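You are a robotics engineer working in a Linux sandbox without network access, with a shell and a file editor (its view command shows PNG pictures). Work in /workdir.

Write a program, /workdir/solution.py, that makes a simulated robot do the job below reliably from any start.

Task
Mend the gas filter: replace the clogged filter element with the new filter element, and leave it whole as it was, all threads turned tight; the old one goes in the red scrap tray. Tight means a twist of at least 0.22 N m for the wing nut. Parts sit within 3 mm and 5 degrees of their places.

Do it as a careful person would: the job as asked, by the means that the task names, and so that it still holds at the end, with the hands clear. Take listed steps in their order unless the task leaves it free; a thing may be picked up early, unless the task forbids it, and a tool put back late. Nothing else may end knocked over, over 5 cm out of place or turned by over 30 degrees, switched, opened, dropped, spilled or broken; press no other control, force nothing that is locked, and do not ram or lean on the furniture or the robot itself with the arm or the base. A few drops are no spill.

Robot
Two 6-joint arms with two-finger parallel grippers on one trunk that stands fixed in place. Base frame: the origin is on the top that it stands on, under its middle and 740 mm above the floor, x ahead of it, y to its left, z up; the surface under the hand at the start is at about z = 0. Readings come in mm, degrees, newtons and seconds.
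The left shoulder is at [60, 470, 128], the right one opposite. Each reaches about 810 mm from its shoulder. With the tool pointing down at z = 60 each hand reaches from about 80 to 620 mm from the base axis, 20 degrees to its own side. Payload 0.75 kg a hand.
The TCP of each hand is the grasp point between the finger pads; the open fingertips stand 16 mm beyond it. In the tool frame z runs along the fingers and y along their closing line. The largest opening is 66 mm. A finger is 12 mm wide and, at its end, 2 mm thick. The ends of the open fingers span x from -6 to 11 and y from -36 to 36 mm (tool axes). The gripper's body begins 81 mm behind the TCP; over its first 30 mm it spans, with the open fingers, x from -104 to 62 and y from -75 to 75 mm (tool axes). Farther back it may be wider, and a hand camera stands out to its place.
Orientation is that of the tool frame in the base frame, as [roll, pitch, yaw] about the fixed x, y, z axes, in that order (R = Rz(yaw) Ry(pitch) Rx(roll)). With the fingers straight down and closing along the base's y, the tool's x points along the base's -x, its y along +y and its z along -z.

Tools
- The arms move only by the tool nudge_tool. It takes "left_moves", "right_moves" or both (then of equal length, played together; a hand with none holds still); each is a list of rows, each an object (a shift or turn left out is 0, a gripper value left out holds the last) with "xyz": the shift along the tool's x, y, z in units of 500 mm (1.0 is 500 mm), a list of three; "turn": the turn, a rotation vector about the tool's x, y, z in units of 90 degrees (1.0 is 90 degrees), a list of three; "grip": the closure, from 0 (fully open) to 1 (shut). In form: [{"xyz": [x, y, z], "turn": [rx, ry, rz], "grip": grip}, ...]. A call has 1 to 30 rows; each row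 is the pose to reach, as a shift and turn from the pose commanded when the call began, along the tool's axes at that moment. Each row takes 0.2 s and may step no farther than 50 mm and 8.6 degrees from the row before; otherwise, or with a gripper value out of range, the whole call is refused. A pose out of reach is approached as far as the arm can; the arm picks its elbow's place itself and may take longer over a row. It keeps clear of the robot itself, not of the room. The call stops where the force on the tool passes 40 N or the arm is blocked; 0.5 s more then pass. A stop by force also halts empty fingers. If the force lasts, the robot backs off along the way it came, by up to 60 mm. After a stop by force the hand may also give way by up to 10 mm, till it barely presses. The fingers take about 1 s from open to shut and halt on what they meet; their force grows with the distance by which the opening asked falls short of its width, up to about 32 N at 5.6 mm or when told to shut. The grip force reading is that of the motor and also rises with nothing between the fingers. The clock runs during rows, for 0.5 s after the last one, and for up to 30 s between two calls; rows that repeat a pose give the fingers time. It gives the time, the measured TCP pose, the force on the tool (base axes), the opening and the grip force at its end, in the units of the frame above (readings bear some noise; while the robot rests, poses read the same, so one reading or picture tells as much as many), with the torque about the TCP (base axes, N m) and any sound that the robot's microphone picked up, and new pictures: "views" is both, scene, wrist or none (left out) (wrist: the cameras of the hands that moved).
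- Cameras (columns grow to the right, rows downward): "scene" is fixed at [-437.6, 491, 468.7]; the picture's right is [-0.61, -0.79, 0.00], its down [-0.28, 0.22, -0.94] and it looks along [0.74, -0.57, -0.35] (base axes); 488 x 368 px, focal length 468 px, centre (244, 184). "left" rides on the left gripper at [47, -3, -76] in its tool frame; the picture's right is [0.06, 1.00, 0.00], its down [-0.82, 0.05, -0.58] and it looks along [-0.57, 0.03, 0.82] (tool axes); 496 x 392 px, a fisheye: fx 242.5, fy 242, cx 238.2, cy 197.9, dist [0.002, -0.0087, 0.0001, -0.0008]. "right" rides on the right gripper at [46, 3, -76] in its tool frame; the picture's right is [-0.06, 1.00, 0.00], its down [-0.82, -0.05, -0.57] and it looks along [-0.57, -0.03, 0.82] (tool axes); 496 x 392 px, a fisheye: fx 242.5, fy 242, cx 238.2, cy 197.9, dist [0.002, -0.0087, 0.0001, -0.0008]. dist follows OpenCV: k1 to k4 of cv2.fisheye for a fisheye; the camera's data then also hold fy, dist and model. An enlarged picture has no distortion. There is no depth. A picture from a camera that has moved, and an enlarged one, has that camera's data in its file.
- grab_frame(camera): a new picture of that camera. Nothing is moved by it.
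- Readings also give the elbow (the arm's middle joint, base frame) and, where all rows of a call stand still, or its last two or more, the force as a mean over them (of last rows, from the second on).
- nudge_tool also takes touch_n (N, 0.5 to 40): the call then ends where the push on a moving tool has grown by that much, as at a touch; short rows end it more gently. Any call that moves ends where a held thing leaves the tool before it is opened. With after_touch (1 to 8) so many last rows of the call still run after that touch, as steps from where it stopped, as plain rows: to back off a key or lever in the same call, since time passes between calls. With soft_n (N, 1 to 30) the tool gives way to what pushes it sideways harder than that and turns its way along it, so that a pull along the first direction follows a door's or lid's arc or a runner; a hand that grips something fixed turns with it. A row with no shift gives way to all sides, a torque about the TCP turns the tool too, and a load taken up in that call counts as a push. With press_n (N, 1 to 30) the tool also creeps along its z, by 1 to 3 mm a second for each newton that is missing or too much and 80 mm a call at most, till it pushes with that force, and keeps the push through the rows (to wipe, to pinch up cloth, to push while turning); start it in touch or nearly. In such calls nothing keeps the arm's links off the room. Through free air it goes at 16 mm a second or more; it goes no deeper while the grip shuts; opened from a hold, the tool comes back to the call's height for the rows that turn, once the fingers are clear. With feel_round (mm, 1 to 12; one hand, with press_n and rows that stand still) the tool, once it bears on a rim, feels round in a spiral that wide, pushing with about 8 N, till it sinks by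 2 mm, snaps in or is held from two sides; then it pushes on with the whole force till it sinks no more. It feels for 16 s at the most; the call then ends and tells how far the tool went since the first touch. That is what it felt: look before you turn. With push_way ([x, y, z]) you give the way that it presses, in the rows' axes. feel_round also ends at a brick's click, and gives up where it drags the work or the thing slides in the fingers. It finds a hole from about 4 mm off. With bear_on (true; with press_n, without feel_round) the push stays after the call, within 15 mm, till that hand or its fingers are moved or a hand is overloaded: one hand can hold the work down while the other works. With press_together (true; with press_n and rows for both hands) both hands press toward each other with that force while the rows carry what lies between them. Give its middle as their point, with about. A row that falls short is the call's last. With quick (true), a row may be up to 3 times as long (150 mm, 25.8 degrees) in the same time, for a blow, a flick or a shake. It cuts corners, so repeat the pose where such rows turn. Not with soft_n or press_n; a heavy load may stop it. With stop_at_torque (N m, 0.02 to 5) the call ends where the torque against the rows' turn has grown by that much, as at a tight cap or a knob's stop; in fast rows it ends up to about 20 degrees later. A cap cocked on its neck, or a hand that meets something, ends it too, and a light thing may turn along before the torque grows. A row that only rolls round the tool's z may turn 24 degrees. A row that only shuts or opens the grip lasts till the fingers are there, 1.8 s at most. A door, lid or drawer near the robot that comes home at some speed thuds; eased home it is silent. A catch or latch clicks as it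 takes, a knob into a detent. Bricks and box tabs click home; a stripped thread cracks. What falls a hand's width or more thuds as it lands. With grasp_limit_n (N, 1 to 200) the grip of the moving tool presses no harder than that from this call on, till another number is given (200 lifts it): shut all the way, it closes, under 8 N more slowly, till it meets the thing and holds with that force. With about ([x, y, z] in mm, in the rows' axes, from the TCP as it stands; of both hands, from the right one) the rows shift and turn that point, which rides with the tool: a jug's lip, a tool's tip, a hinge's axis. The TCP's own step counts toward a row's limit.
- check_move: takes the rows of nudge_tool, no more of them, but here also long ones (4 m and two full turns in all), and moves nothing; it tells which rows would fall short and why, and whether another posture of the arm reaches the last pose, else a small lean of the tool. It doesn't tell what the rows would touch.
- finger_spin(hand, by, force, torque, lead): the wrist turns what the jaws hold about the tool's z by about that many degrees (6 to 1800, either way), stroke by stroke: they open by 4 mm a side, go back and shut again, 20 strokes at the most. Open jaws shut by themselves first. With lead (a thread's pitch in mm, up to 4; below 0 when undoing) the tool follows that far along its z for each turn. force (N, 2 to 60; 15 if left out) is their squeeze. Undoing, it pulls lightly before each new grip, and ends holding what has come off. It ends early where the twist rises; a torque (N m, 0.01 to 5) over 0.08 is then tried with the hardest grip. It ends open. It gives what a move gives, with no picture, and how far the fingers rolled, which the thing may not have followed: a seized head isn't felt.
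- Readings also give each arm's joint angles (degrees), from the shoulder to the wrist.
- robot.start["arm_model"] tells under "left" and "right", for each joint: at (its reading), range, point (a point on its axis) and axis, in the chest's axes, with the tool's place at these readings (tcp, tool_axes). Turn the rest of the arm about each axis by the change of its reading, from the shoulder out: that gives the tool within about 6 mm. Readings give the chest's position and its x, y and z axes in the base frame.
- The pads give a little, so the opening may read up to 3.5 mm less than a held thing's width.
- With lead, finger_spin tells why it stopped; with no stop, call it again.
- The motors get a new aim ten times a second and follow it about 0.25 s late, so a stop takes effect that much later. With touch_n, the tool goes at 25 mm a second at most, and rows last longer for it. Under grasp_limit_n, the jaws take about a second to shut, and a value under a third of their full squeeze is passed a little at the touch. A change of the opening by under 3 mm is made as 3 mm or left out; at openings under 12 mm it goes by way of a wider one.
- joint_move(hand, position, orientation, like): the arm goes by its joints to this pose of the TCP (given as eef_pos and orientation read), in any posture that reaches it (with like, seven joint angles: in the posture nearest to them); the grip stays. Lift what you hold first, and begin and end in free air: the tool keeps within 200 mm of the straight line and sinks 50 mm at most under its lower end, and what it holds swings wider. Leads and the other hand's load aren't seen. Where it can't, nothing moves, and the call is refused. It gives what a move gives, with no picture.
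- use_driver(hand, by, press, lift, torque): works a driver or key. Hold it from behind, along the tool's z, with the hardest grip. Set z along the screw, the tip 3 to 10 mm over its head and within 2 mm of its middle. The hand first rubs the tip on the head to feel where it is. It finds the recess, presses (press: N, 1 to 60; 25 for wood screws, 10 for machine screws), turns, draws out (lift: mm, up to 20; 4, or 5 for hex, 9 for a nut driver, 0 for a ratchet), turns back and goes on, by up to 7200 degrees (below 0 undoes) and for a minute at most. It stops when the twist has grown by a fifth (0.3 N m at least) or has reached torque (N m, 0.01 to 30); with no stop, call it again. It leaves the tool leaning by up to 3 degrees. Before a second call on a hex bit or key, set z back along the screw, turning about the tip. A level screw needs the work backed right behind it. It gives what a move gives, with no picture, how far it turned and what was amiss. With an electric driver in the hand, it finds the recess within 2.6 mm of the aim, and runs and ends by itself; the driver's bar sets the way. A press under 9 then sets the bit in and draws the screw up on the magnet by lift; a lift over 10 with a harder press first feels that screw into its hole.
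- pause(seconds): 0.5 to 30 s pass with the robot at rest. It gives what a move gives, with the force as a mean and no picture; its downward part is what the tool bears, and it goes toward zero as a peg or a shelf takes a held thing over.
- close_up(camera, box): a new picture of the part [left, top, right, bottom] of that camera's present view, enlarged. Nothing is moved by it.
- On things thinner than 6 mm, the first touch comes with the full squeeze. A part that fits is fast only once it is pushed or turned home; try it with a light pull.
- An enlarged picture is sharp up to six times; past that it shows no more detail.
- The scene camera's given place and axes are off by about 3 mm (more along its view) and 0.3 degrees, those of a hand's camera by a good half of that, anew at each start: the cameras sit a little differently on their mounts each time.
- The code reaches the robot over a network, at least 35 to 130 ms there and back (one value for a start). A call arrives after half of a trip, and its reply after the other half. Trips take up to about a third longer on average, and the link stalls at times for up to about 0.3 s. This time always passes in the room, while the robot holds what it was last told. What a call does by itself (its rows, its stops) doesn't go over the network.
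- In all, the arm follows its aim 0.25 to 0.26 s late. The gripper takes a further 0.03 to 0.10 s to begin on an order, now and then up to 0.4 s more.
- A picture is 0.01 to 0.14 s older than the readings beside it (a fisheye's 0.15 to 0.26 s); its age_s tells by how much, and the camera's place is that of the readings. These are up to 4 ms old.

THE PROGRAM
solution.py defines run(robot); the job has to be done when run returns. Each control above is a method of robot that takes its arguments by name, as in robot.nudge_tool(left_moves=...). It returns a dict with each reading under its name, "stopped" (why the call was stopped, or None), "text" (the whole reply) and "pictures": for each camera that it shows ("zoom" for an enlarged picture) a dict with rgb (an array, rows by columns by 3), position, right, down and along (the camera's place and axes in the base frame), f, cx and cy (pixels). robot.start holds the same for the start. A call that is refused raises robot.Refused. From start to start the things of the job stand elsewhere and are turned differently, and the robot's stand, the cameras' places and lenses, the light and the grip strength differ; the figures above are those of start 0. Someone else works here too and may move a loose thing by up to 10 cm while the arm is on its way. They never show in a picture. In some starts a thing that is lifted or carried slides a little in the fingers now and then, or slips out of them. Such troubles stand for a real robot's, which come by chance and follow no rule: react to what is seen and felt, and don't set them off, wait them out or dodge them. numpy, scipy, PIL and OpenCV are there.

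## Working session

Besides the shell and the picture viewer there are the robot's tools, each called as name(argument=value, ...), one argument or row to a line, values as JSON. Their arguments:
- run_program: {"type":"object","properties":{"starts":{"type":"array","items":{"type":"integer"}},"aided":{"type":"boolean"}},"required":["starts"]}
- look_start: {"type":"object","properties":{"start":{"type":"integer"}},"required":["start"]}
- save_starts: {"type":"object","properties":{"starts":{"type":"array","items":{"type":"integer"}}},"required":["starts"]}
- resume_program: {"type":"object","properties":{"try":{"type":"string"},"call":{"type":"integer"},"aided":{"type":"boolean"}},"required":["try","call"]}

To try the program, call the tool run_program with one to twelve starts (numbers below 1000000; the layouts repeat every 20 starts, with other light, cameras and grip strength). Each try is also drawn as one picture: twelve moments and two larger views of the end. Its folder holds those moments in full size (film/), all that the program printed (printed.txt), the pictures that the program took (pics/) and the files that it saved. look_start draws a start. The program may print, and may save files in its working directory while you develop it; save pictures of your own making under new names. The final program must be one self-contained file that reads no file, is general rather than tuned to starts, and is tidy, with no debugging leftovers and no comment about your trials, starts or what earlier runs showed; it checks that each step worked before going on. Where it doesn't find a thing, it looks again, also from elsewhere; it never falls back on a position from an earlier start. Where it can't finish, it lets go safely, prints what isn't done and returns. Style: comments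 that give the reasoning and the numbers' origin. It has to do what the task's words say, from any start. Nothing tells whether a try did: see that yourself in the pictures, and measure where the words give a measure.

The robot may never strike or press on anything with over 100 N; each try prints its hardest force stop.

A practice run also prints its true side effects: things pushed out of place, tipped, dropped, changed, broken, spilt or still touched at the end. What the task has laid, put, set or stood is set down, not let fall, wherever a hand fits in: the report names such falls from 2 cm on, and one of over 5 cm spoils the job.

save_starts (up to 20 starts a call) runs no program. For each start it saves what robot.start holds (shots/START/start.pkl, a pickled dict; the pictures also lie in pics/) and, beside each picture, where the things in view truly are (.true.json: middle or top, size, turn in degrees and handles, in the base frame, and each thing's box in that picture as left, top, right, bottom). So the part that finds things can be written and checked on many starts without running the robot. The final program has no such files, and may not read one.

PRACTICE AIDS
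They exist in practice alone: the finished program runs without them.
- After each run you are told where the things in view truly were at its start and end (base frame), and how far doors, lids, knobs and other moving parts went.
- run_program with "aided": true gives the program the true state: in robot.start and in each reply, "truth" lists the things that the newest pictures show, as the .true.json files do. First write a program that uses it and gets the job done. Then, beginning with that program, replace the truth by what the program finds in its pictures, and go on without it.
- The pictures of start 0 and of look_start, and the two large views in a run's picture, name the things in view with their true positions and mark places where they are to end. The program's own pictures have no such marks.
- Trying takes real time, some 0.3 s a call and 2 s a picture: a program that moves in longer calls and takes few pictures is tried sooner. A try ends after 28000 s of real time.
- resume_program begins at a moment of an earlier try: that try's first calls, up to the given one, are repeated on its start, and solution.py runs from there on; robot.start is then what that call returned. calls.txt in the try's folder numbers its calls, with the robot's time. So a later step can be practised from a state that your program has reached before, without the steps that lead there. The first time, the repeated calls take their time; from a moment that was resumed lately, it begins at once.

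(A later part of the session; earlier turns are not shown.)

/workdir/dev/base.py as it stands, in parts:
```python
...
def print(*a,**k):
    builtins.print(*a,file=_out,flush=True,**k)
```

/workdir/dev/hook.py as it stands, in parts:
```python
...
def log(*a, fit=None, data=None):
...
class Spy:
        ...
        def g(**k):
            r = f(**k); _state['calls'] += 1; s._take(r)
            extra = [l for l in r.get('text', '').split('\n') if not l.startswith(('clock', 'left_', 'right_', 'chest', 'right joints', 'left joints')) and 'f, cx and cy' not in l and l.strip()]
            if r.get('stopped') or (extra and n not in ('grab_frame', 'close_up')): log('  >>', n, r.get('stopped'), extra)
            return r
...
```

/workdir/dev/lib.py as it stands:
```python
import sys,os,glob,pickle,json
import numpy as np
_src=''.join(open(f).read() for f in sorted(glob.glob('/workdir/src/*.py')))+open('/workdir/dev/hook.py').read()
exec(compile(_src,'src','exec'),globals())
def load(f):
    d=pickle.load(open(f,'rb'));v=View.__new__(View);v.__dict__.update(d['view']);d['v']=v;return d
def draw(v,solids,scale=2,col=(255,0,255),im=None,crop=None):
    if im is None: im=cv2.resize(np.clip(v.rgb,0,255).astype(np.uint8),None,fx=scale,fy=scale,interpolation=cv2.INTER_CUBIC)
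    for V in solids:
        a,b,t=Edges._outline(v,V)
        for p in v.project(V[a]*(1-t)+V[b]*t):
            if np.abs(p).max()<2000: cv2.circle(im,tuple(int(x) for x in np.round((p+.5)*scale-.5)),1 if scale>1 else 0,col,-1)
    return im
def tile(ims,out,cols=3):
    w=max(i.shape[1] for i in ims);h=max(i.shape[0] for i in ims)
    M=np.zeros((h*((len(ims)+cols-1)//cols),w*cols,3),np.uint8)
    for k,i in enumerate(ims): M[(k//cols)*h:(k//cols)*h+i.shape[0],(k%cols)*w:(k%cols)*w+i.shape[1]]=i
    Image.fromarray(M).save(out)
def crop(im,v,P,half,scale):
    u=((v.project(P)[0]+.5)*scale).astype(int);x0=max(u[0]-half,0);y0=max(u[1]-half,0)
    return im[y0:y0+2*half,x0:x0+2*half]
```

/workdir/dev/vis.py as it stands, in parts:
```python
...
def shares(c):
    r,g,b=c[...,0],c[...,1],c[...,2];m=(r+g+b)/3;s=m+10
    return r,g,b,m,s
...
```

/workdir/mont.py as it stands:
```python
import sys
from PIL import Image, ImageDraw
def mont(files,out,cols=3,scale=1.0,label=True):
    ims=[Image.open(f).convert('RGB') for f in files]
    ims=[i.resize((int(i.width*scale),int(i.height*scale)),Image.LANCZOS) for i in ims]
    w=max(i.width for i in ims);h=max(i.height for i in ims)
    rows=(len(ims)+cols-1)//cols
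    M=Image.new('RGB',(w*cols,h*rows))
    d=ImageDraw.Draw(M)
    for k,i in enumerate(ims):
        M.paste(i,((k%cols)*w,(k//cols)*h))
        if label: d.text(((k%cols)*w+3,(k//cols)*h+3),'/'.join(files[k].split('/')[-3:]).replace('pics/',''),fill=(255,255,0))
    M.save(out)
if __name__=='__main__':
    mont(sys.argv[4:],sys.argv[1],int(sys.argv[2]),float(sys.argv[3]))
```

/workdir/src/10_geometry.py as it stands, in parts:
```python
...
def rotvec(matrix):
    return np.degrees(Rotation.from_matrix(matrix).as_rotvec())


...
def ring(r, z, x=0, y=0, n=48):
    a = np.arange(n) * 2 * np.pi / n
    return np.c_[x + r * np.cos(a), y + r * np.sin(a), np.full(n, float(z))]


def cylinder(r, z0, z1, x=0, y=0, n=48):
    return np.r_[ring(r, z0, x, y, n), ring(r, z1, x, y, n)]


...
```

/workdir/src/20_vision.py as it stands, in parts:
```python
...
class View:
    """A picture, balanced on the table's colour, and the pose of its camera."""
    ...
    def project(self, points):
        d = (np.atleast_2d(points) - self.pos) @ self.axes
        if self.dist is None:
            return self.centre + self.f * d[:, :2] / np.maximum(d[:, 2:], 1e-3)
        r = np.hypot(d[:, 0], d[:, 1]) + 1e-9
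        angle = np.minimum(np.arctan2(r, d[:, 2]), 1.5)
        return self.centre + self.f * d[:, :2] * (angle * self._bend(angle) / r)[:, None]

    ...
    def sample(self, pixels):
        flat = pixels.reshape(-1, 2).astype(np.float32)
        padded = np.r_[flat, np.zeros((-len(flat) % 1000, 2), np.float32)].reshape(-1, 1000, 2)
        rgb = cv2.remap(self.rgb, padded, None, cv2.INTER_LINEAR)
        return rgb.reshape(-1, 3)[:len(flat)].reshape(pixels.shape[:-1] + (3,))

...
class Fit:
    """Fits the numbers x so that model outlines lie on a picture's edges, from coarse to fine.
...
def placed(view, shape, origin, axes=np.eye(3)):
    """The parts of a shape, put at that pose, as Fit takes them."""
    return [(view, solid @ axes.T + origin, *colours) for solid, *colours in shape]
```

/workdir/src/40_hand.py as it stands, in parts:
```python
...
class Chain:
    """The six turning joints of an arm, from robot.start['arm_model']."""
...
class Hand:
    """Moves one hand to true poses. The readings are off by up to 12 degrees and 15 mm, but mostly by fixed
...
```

View /tmp/m.png

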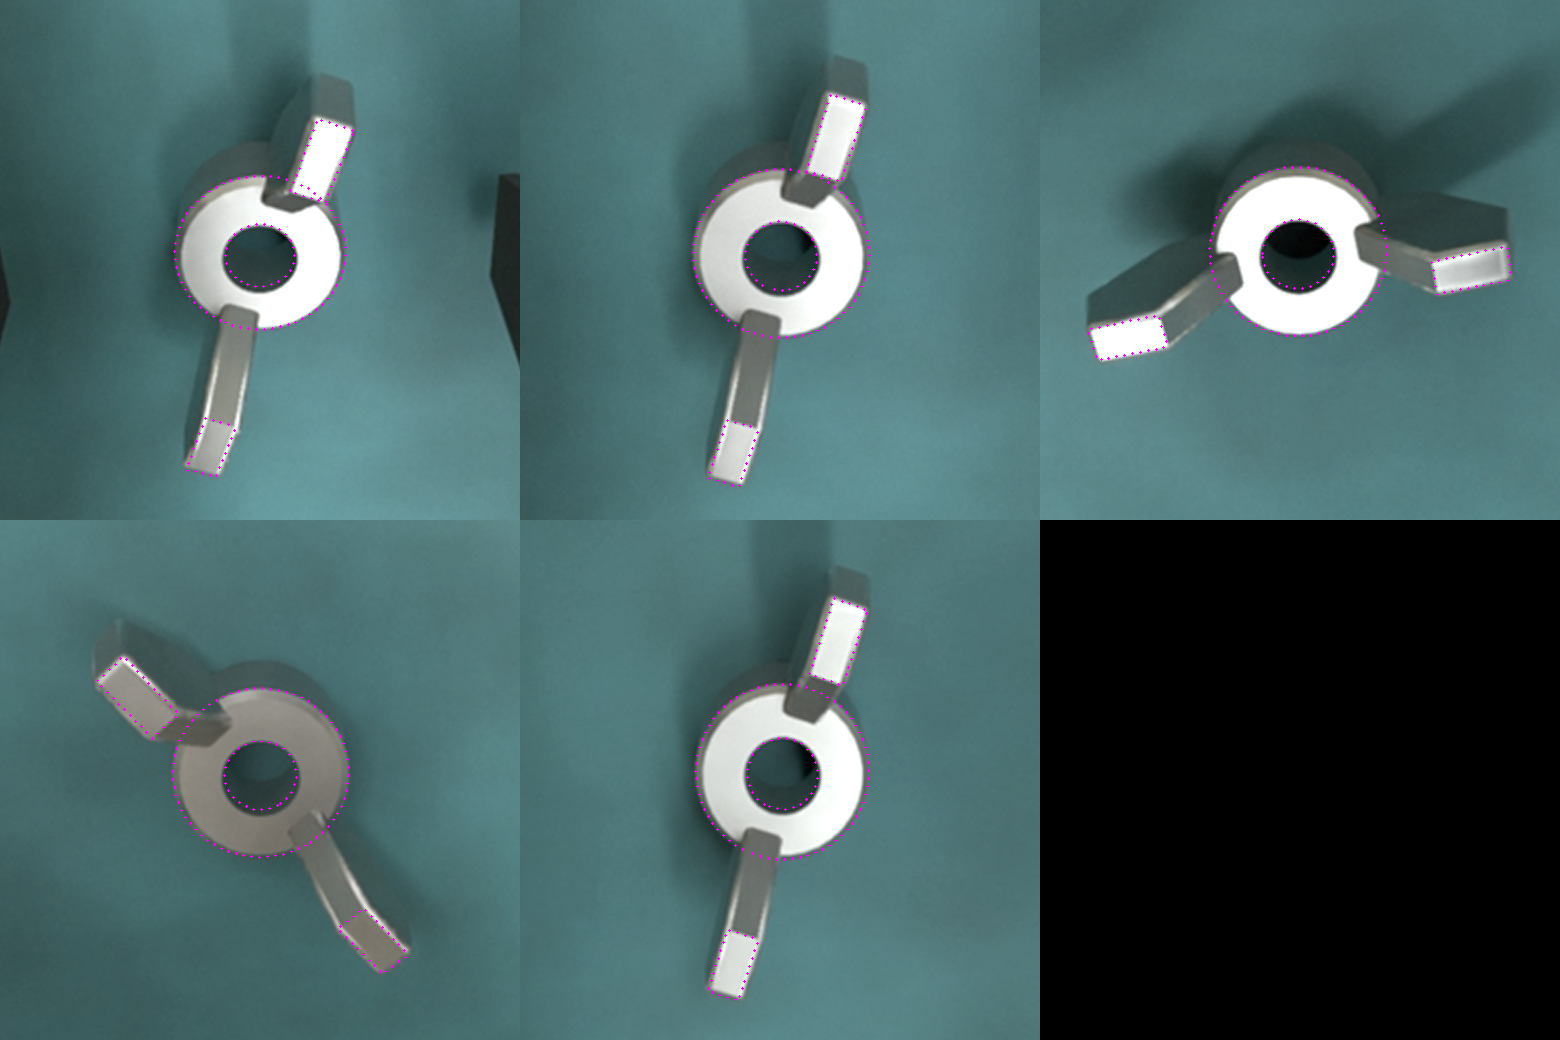

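View /tmp/m2.png

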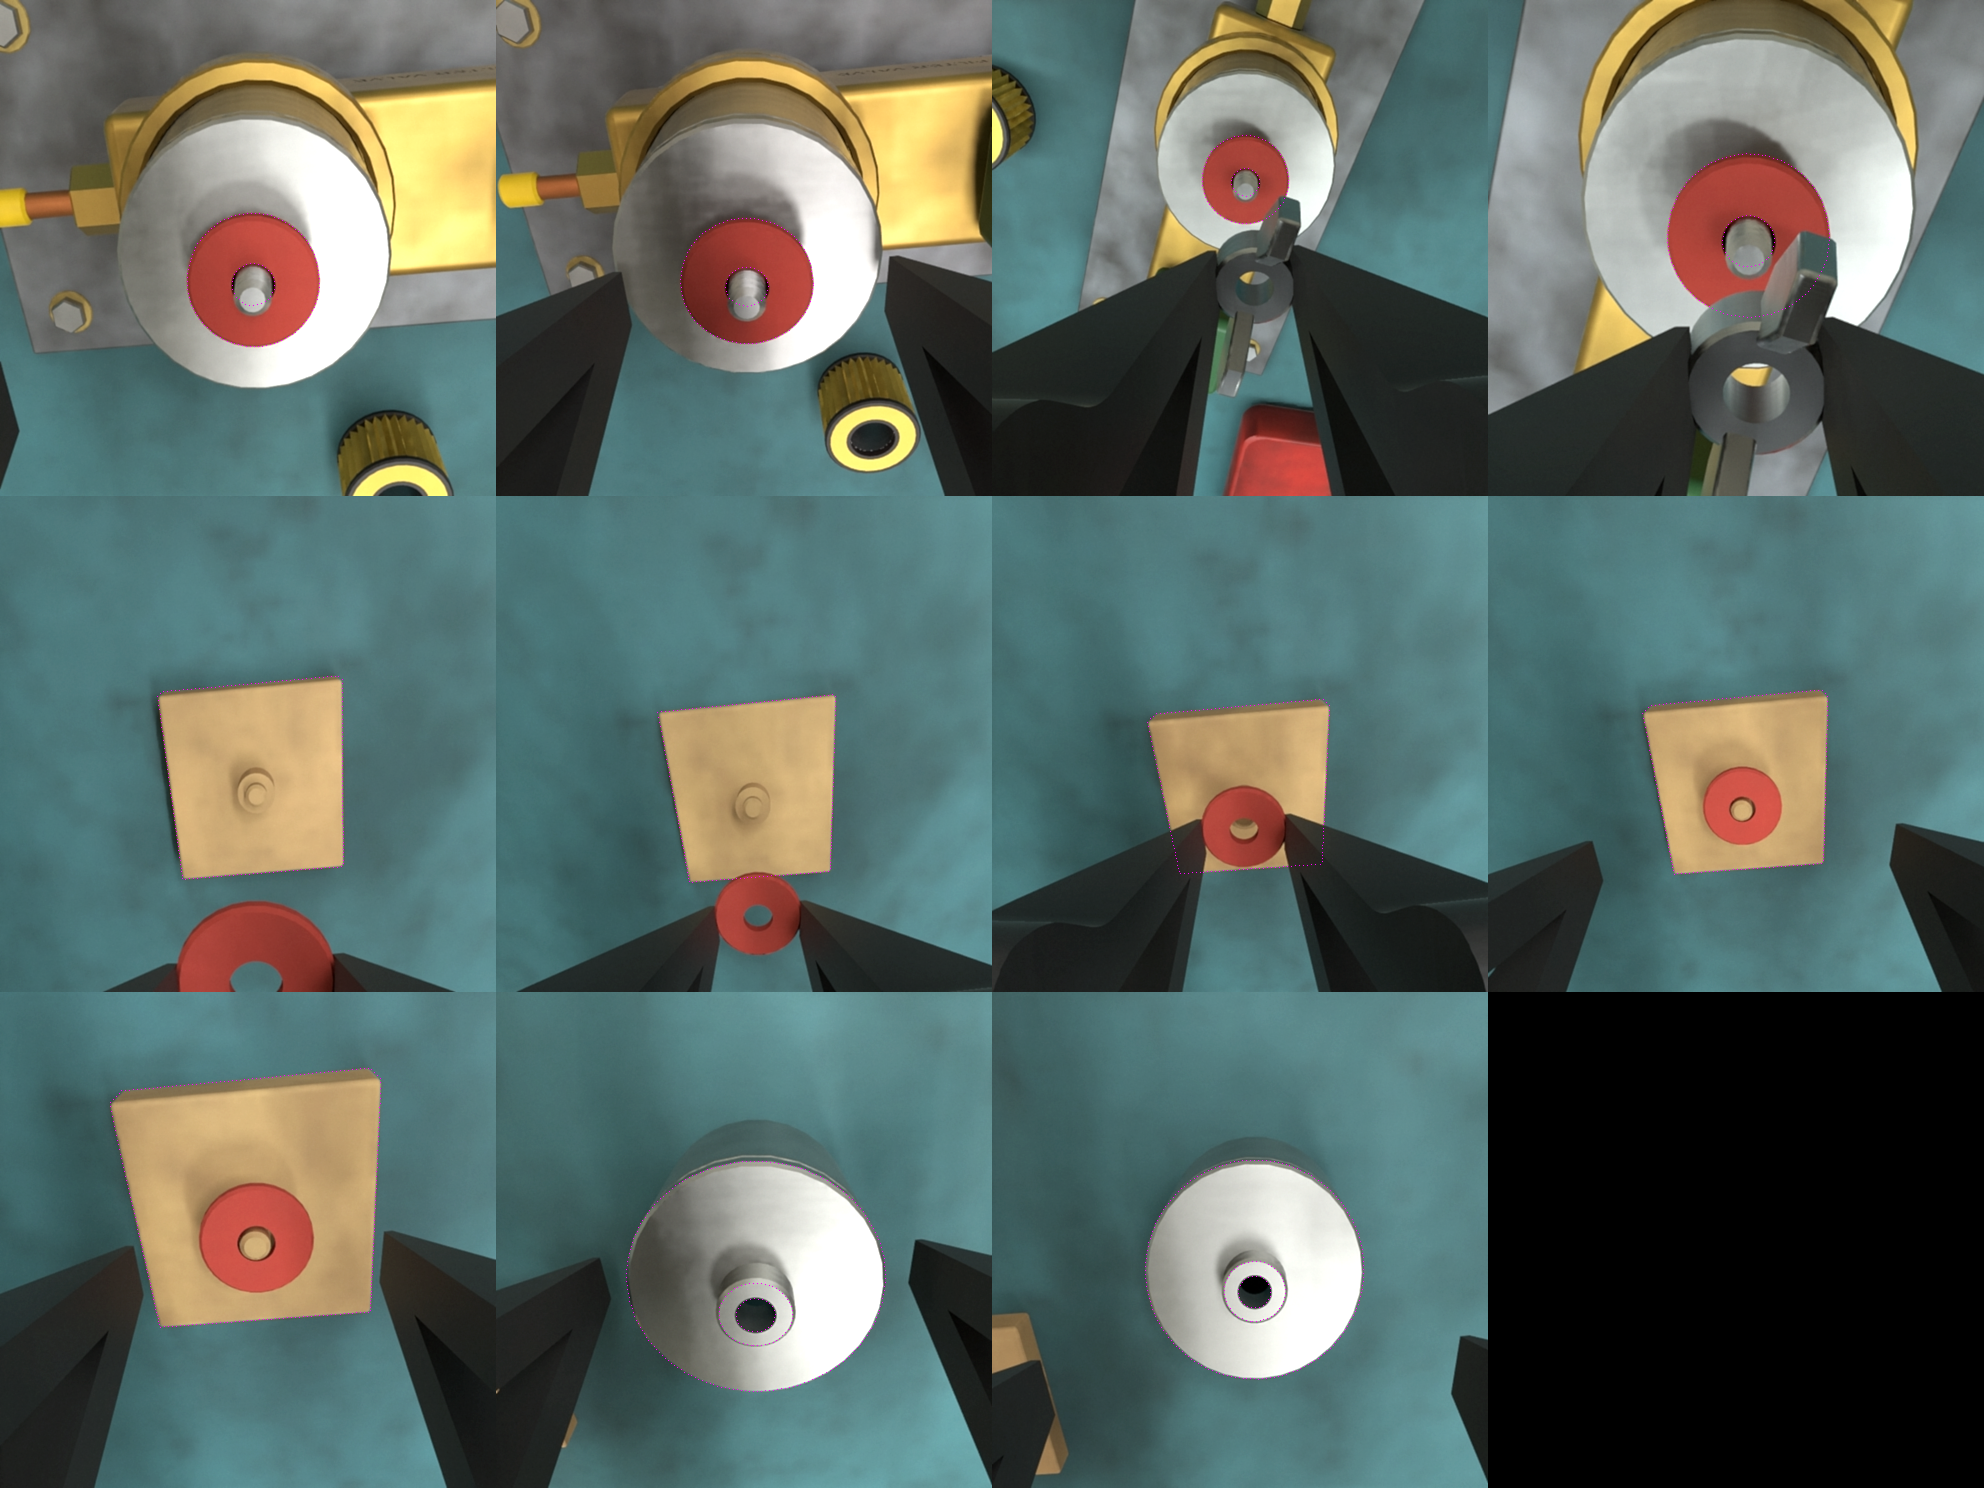

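```bash
cd /workdir && cat > /tmp/a.py <<'EOF'
exec(open('/workdir/dev/lib.py').read())
for s in (0,5,13,16):
    st=pickle.load(open(f'shots/{s}/start.pkl','rb'))
    class R: start=st
    h=Hand(R,'right');print(s,'start mount',h.mount_read,rotvec(h.mount_axes), st['pictures']['right']['position'],st['pictures']['right']['right'])
    L=pickle.load(open(f'runs/006_start{s}/log.pkl','rb'))
    for e in L[:9]:
        v=View(e['pic']);print('    ',e['tag'],e['R'].T@(v.pos-e['p']),rotvec(e['R'].T@v.axes))
print(st['arm_model']['right']['range'])
for s in range(20):
    T={}
    for c in ('scene','left','right'):
        j=json.load(open(f'shots/{s}/pics/000_{c}.true.json'))
        for t in (j if isinstance(j,list) else j.get('things',j)): T[t['name']]=t
    print(s,*[(n[:9],[int(x) for x in T[n]['centre'][:2]]) for n in ('filter bowl','new filter element','red scrap tray','leaflet') if n in T],T['leaflet']['yaw'])
EOF
python3 /tmp/a.py
```

```text
0 start mount [ 46.36   3.52 -76.75] [-26.8  -28.53  90.16] [ 275.3 -142.5  348.2] [ 0.06  1.   -0.01]
     0 [ 46.37   3.37 -76.54] [-26.82 -28.55  90.19]
     0 [ 46.37   3.37 -76.54] [-26.82 -28.55  90.19]
     1 [ 46.44   3.17 -76.46] [-26.84 -28.52  90.18]
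     1 [ 46.44   3.17 -76.56] [-26.84 -28.51  90.18]
     2 [ 46.61   3.09 -76.57] [-26.9  -28.56  90.17]
     2 [ 46.61   3.09 -76.57] [-26.9  -28.56  90.17]
     3 [ 46.05   3.26 -76.17] [-26.79 -28.48  90.22]
     3 [ 46.05   3.26 -76.17] [-26.79 -28.47  90.22]
     4 [ 45.82   2.45 -76.52] [-26.88 -28.43  90.25]
5 start mount [ 45.86   3.16 -76.54] [-26.82 -28.5   90.05] [ 259.4 -174.6  348.3] [ 0.05  1.   -0.01]
     0 [ 45.7    3.21 -76.36] [-26.86 -28.52  90.13]
     0 [ 45.7    3.21 -76.46] [-26.86 -28.52  90.13]
     1 [ 46.    2.9 -76.2] [-26.88 -28.49  90.14]
     1 [ 46.    2.9 -76.2] [-26.88 -28.49  90.14]
     2 [ 45.89   3.07 -76.79] [-26.96 -28.46  90.11]
     2 [ 45.89   3.07 -77.09] [-27.06 -28.42  90.14]
     3 [ 46.08   2.38 -76.56] [-26.94 -28.49  90.14]
     3 [ 46.08   2.38 -76.56] [-26.94 -28.49  90.14]
     4 [ 46.48   2.05 -76.82] [-26.87 -28.5   90.09]
13 start mount [ 46.65   3.34 -76.24] [-26.97 -28.73  90.13] [ 219.8 -107.6  375. ] [ 0.05  1.   -0.01]
     0 [ 46.92   3.   -76.28] [-26.96 -28.64  90.18]
     0 [ 46.92   3.   -76.28] [-26.96 -28.64  90.17]
     1 [ 46.85   3.34 -76.66] [-27.02 -28.67  90.11]
     1 [ 46.75   3.44 -76.66] [-27.02 -28.67  90.11]
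     2 [ 46.7    3.02 -76.59] [-26.79 -28.76  90.09]
     2 [ 46.7    3.02 -76.49] [-26.71 -28.8   90.07]
     3 [ 46.12   3.51 -76.61] [-26.79 -28.65  90.08]
     3 [ 46.12   3.51 -76.61] [-26.8  -28.64  90.08]
     4 [ 46.25   3.07 -76.52] [-26.7  -28.69  90.13]
16 start mount [ 47.03   2.95 -76.42] [-26.86 -28.45  90.27] [ 251.2 -188.2  348.5] [ 0.06  1.   -0.01]
     0 [ 46.97   2.88 -76.37] [-26.8  -28.44  90.23]
     0 [ 46.87   2.98 -76.37] [-26.8  -28.44  90.24]
     1 [ 46.83   2.33 -76.76] [-26.81 -28.48  90.26]
     1 [ 46.83   2.33 -76.76] [-26.81 -28.48  90.26]
     2 [ 47.19   2.98 -76.2 ] [-26.86 -28.49  90.22]
     2 [ 47.19   2.98 -76.3 ] [-26.86 -28.49  90.22]
     3 [ 46.82   3.24 -76.35] [-26.94 -28.44  90.32]
     3 [ 46.82   3.24 -76.35] [-26.94 -28.44  90.32]
     4 [ 46.3    3.13 -76.41] [-27.02 -28.5   90.24]
[[-175.0, 175.0], [-104.0, 70.0], [0.0, 0.0], [2.0, 178.0], [-175.0, 175.0], [-105.0, 126.0], [-175.0, 175.0]]
0 ('filter bo', [270, -60]) ('new filte', [367, -25]) ('red scrap', [159, 147]) ('leaflet', [546, 30]) -78.0
1 ('filter bo', [170, -60]) ('new filte', [173, -227]) ('red scrap', [102, 165]) ('leaflet', [421, -52]) -88.0
2 ('filter bo', [220, -160]) ('new filte', [169, -346]) ('leaflet', [511, -67]) -71.0
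3 ('filter bo', [270, -60]) ('new filte', [308, -163]) ('red scrap', [316, 162]) ('leaflet', [538, 60]) -79.0
4 ('filter bo', [170, -110]) ('new filte', [158, -249]) ('leaflet', [361, 20]) -95.0
5 ('filter bo', [220, -60]) ('new filte', [89, -261]) ('red scrap', [121, 240]) ('leaflet', [470, 65]) -96.0
6 ('filter bo', [220, -110]) ('new filte', [92, -67]) ('red scrap', [125, 181]) ('leaflet', [483, -11]) -82.0Traceback (most recent call last):
  File "/tmp/a.py", line 15, in <module>
    print(s,*[(n[:9],[int(x) for x in T[n]['centre'][:2]]) for n in ('filter bowl','new filter element','red scrap tray','leaflet') if n in T],T['leaflet']['yaw'])
                                                                                                                                               ~^^^^^^^^^^^
KeyError: 'leaflet'
```

```bash
cd /workdir && cat > /tmp/a.py <<'EOF'
exec(open('/workdir/dev/lib.py').read())
for s in range(20):
    T={}
    for c in ('scene','left','right'):
        j=json.load(open(f'shots/{s}/pics/000_{c}.true.json'))
        for t in (j if isinstance(j,list) else j.get('things',j)): T[t['name']]=t
    print(s,*[(n[:9],[int(x) for x in T[n]['centre'][:2]]) for n in ('filter bowl','new filter element','red scrap tray','leaflet') if n in T],T.get('leaflet',{}).get('yaw'))
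st=pickle.load(open(f'shots/0/start.pkl','rb'));C=Chain(st,'right');print(C.points,C.axes,C.tcp,C.zero)
EOF
python3 /tmp/a.py; python3 mont.py /tmp/m.png 5 0.75 $(for s in 1 2 4 5 6 9 12 13 16 19; do echo shots/$s/pics/000_right.png; done)
```

```text
0 ('filter bo', [270, -60]) ('new filte', [367, -25]) ('red scrap', [159, 147]) ('leaflet', [546, 30]) -78.0
1 ('filter bo', [170, -60]) ('new filte', [173, -227]) ('red scrap', [102, 165]) ('leaflet', [421, -52]) -88.0
2 ('filter bo', [220, -160]) ('new filte', [169, -346]) ('leaflet', [511, -67]) -71.0
3 ('filter bo', [270, -60]) ('new filte', [308, -163]) ('red scrap', [316, 162]) ('leaflet', [538, 60]) -79.0
4 ('filter bo', [170, -110]) ('new filte', [158, -249]) ('leaflet', [361, 20]) -95.0
5 ('filter bo', [220, -60]) ('new filte', [89, -261]) ('red scrap', [121, 240]) ('leaflet', [470, 65]) -96.0
6 ('filter bo', [220, -110]) ('new filte', [92, -67]) ('red scrap', [125, 181]) ('leaflet', [483, -11]) -82.0
7 ('filter bo', [170, -160]) ('new filte', [180, -336]) None
8 ('filter bo', [270, -60]) ('new filte', [323, -218]) ('red scrap', [155, 174]) ('leaflet', [570, -78]) -77.0
9 ('filter bo', [220, -110]) ('new filte', [41, -159]) ('leaflet', [500, -103]) -107.0
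10 ('filter bo', [270, -160]) ('new filte', [186, -286]) None
11 ('filter bo', [270, -60]) ('new filte', [72, -127]) ('red scrap', [175, 186]) ('leaflet', [530, -71]) -84.0
12 ('filter bo', [170, -160]) ('new filte', [264, -180]) ('leaflet', [446, -144]) -103.0
13 ('filter bo', [270, -60]) ('new filte', [366, -23]) ('red scrap', [212, 194]) ('leaflet', [538, -78]) -92.0
14 ('filter bo', [270, 40]) ('new filte', [227, -148]) ('red scrap', [139, 223]) ('leaflet', [568, 137]) -73.0
15 ('filter bo', [220, -160]) ('new filte', [145, -307]) ('leaflet', [517, -107]) -81.0
16 ('filter bo', [270, -60]) ('new filte', [224, -190]) ('red scrap', [169, 193]) ('leaflet', [521, -48]) -99.0
17 ('filter bo', [270, -160]) ('new filte', [107, -307]) ('leaflet', [456, -126]) -87.0
18 ('filter bo', [220, -110]) ('new filte', [321, -61]) ('red scrap', [117, 151]) ('leaflet', [518, -42]) -108.0
19 ('filter bo', [220, -160]) ('new filte', [211, -302]) ('leaflet', [533, -38]) -70.0
[[  59.9 -470.    80. ]
 [  59.9 -470.   128. ]
 [ 138.7 -372.4  407. ]
 [ 261.3 -220.3  449.6]
 [ 322.7 -144.2  471. ]
 [ 321.6 -145.5  366.2]] [[ 0.    0.    1.  ]
 [-0.78  0.63  0.  ]
 [-0.78  0.63  0.  ]
 [ 0.61  0.76  0.21]
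 [-0.78  0.63  0.  ]
 [-0.01 -0.01 -1.  ]] [ 320.8 -146.7  271.2] [ 51.11  12.99  64.7    0.   103.21  50.83]
```

View /tmp/m.png

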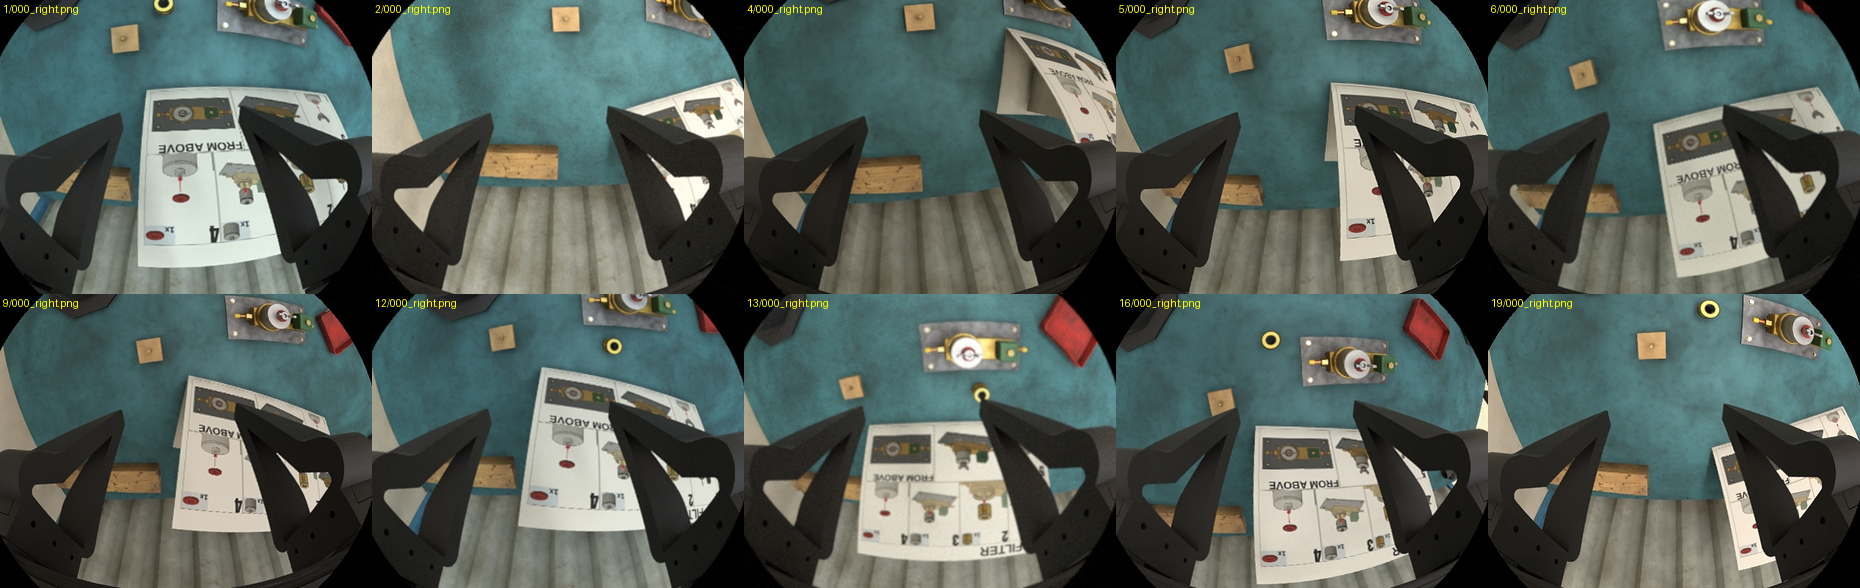

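```bash
cd /workdir && cat > /tmp/a.py <<'EOF'
exec(open('/workdir/dev/lib.py').read())
D='runs/012_start0/data/'
V=[load(D+n+'.pkl')['v'] for n in ('025_washer','038_bowlheld','045_old','037_bowl')]
d=load(D+'024_washer.pkl');st=d['stud'];c=st+d['valve_axes']@[97,35,0]
sh=lambda g:[(ring(g[0],32),'yellow','-yellow','yellow'),(ring(g[1],32),'-yellow','yellow','-yellow'),(cylinder(g[2],0,g[3]),'-teal','teal','-teal')]
sc=lambda x:[p for k,v in enumerate(V) for p in placed(v,sh(x[:4]),x[4:7]+x[7+3*k:][:3])]
f=Fit(sc,np.r_[15.3,9.3,17,32,c,np.zeros(12)],np.r_[1,1,1,1,3,3,.1,[.3]*12],(12,6,3,2));print(f.x[:7],f.shares.reshape(-1,3),c)
ims=[crop(draw(v,[p[1] for p in f.parts if p[0] is v],3),v,c+[0,0,20],220,3) for v in V[:3]]
for n in ('045_old','046_old'):
    v=load(D+n+'.pkl')['v']
    ims.append(crop(draw(v,[st+ring(17,86),st+ring(15,86),st+ring(9.3,86),st+ring(3,108),st+ring(2,109),st+ring(26,60.5)],2),v,st+[0,0,75],280,2))
    print([v.sample(v.project(st+ring(12.5,86,n=6))).round()])
tile(ims,'/tmp/m.png',3)
EOF
python3 /tmp/a.py
```

```text
[ 15.16   9.3   16.81  30.72 366.59 -18.02  -0.01] [[1.   1.   0.8 ]
 [1.   1.   0.62]
 [1.   1.   0.93]
 [1.   1.   0.87]] [366.12 -18.02   0.  ]
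[array([[96., 76., 63.],
       [96., 80., 68.],
       [84., 72., 63.],
       [92., 74., 62.],
       [79., 64., 52.],
       [73., 60., 51.]], dtype=float32)]
[array([[86., 73., 59.],
       [77., 69., 57.],
       [69., 63., 54.],
       [74., 63., 52.],
       [67., 57., 46.],
       [66., 57., 47.]], dtype=float32)]
```

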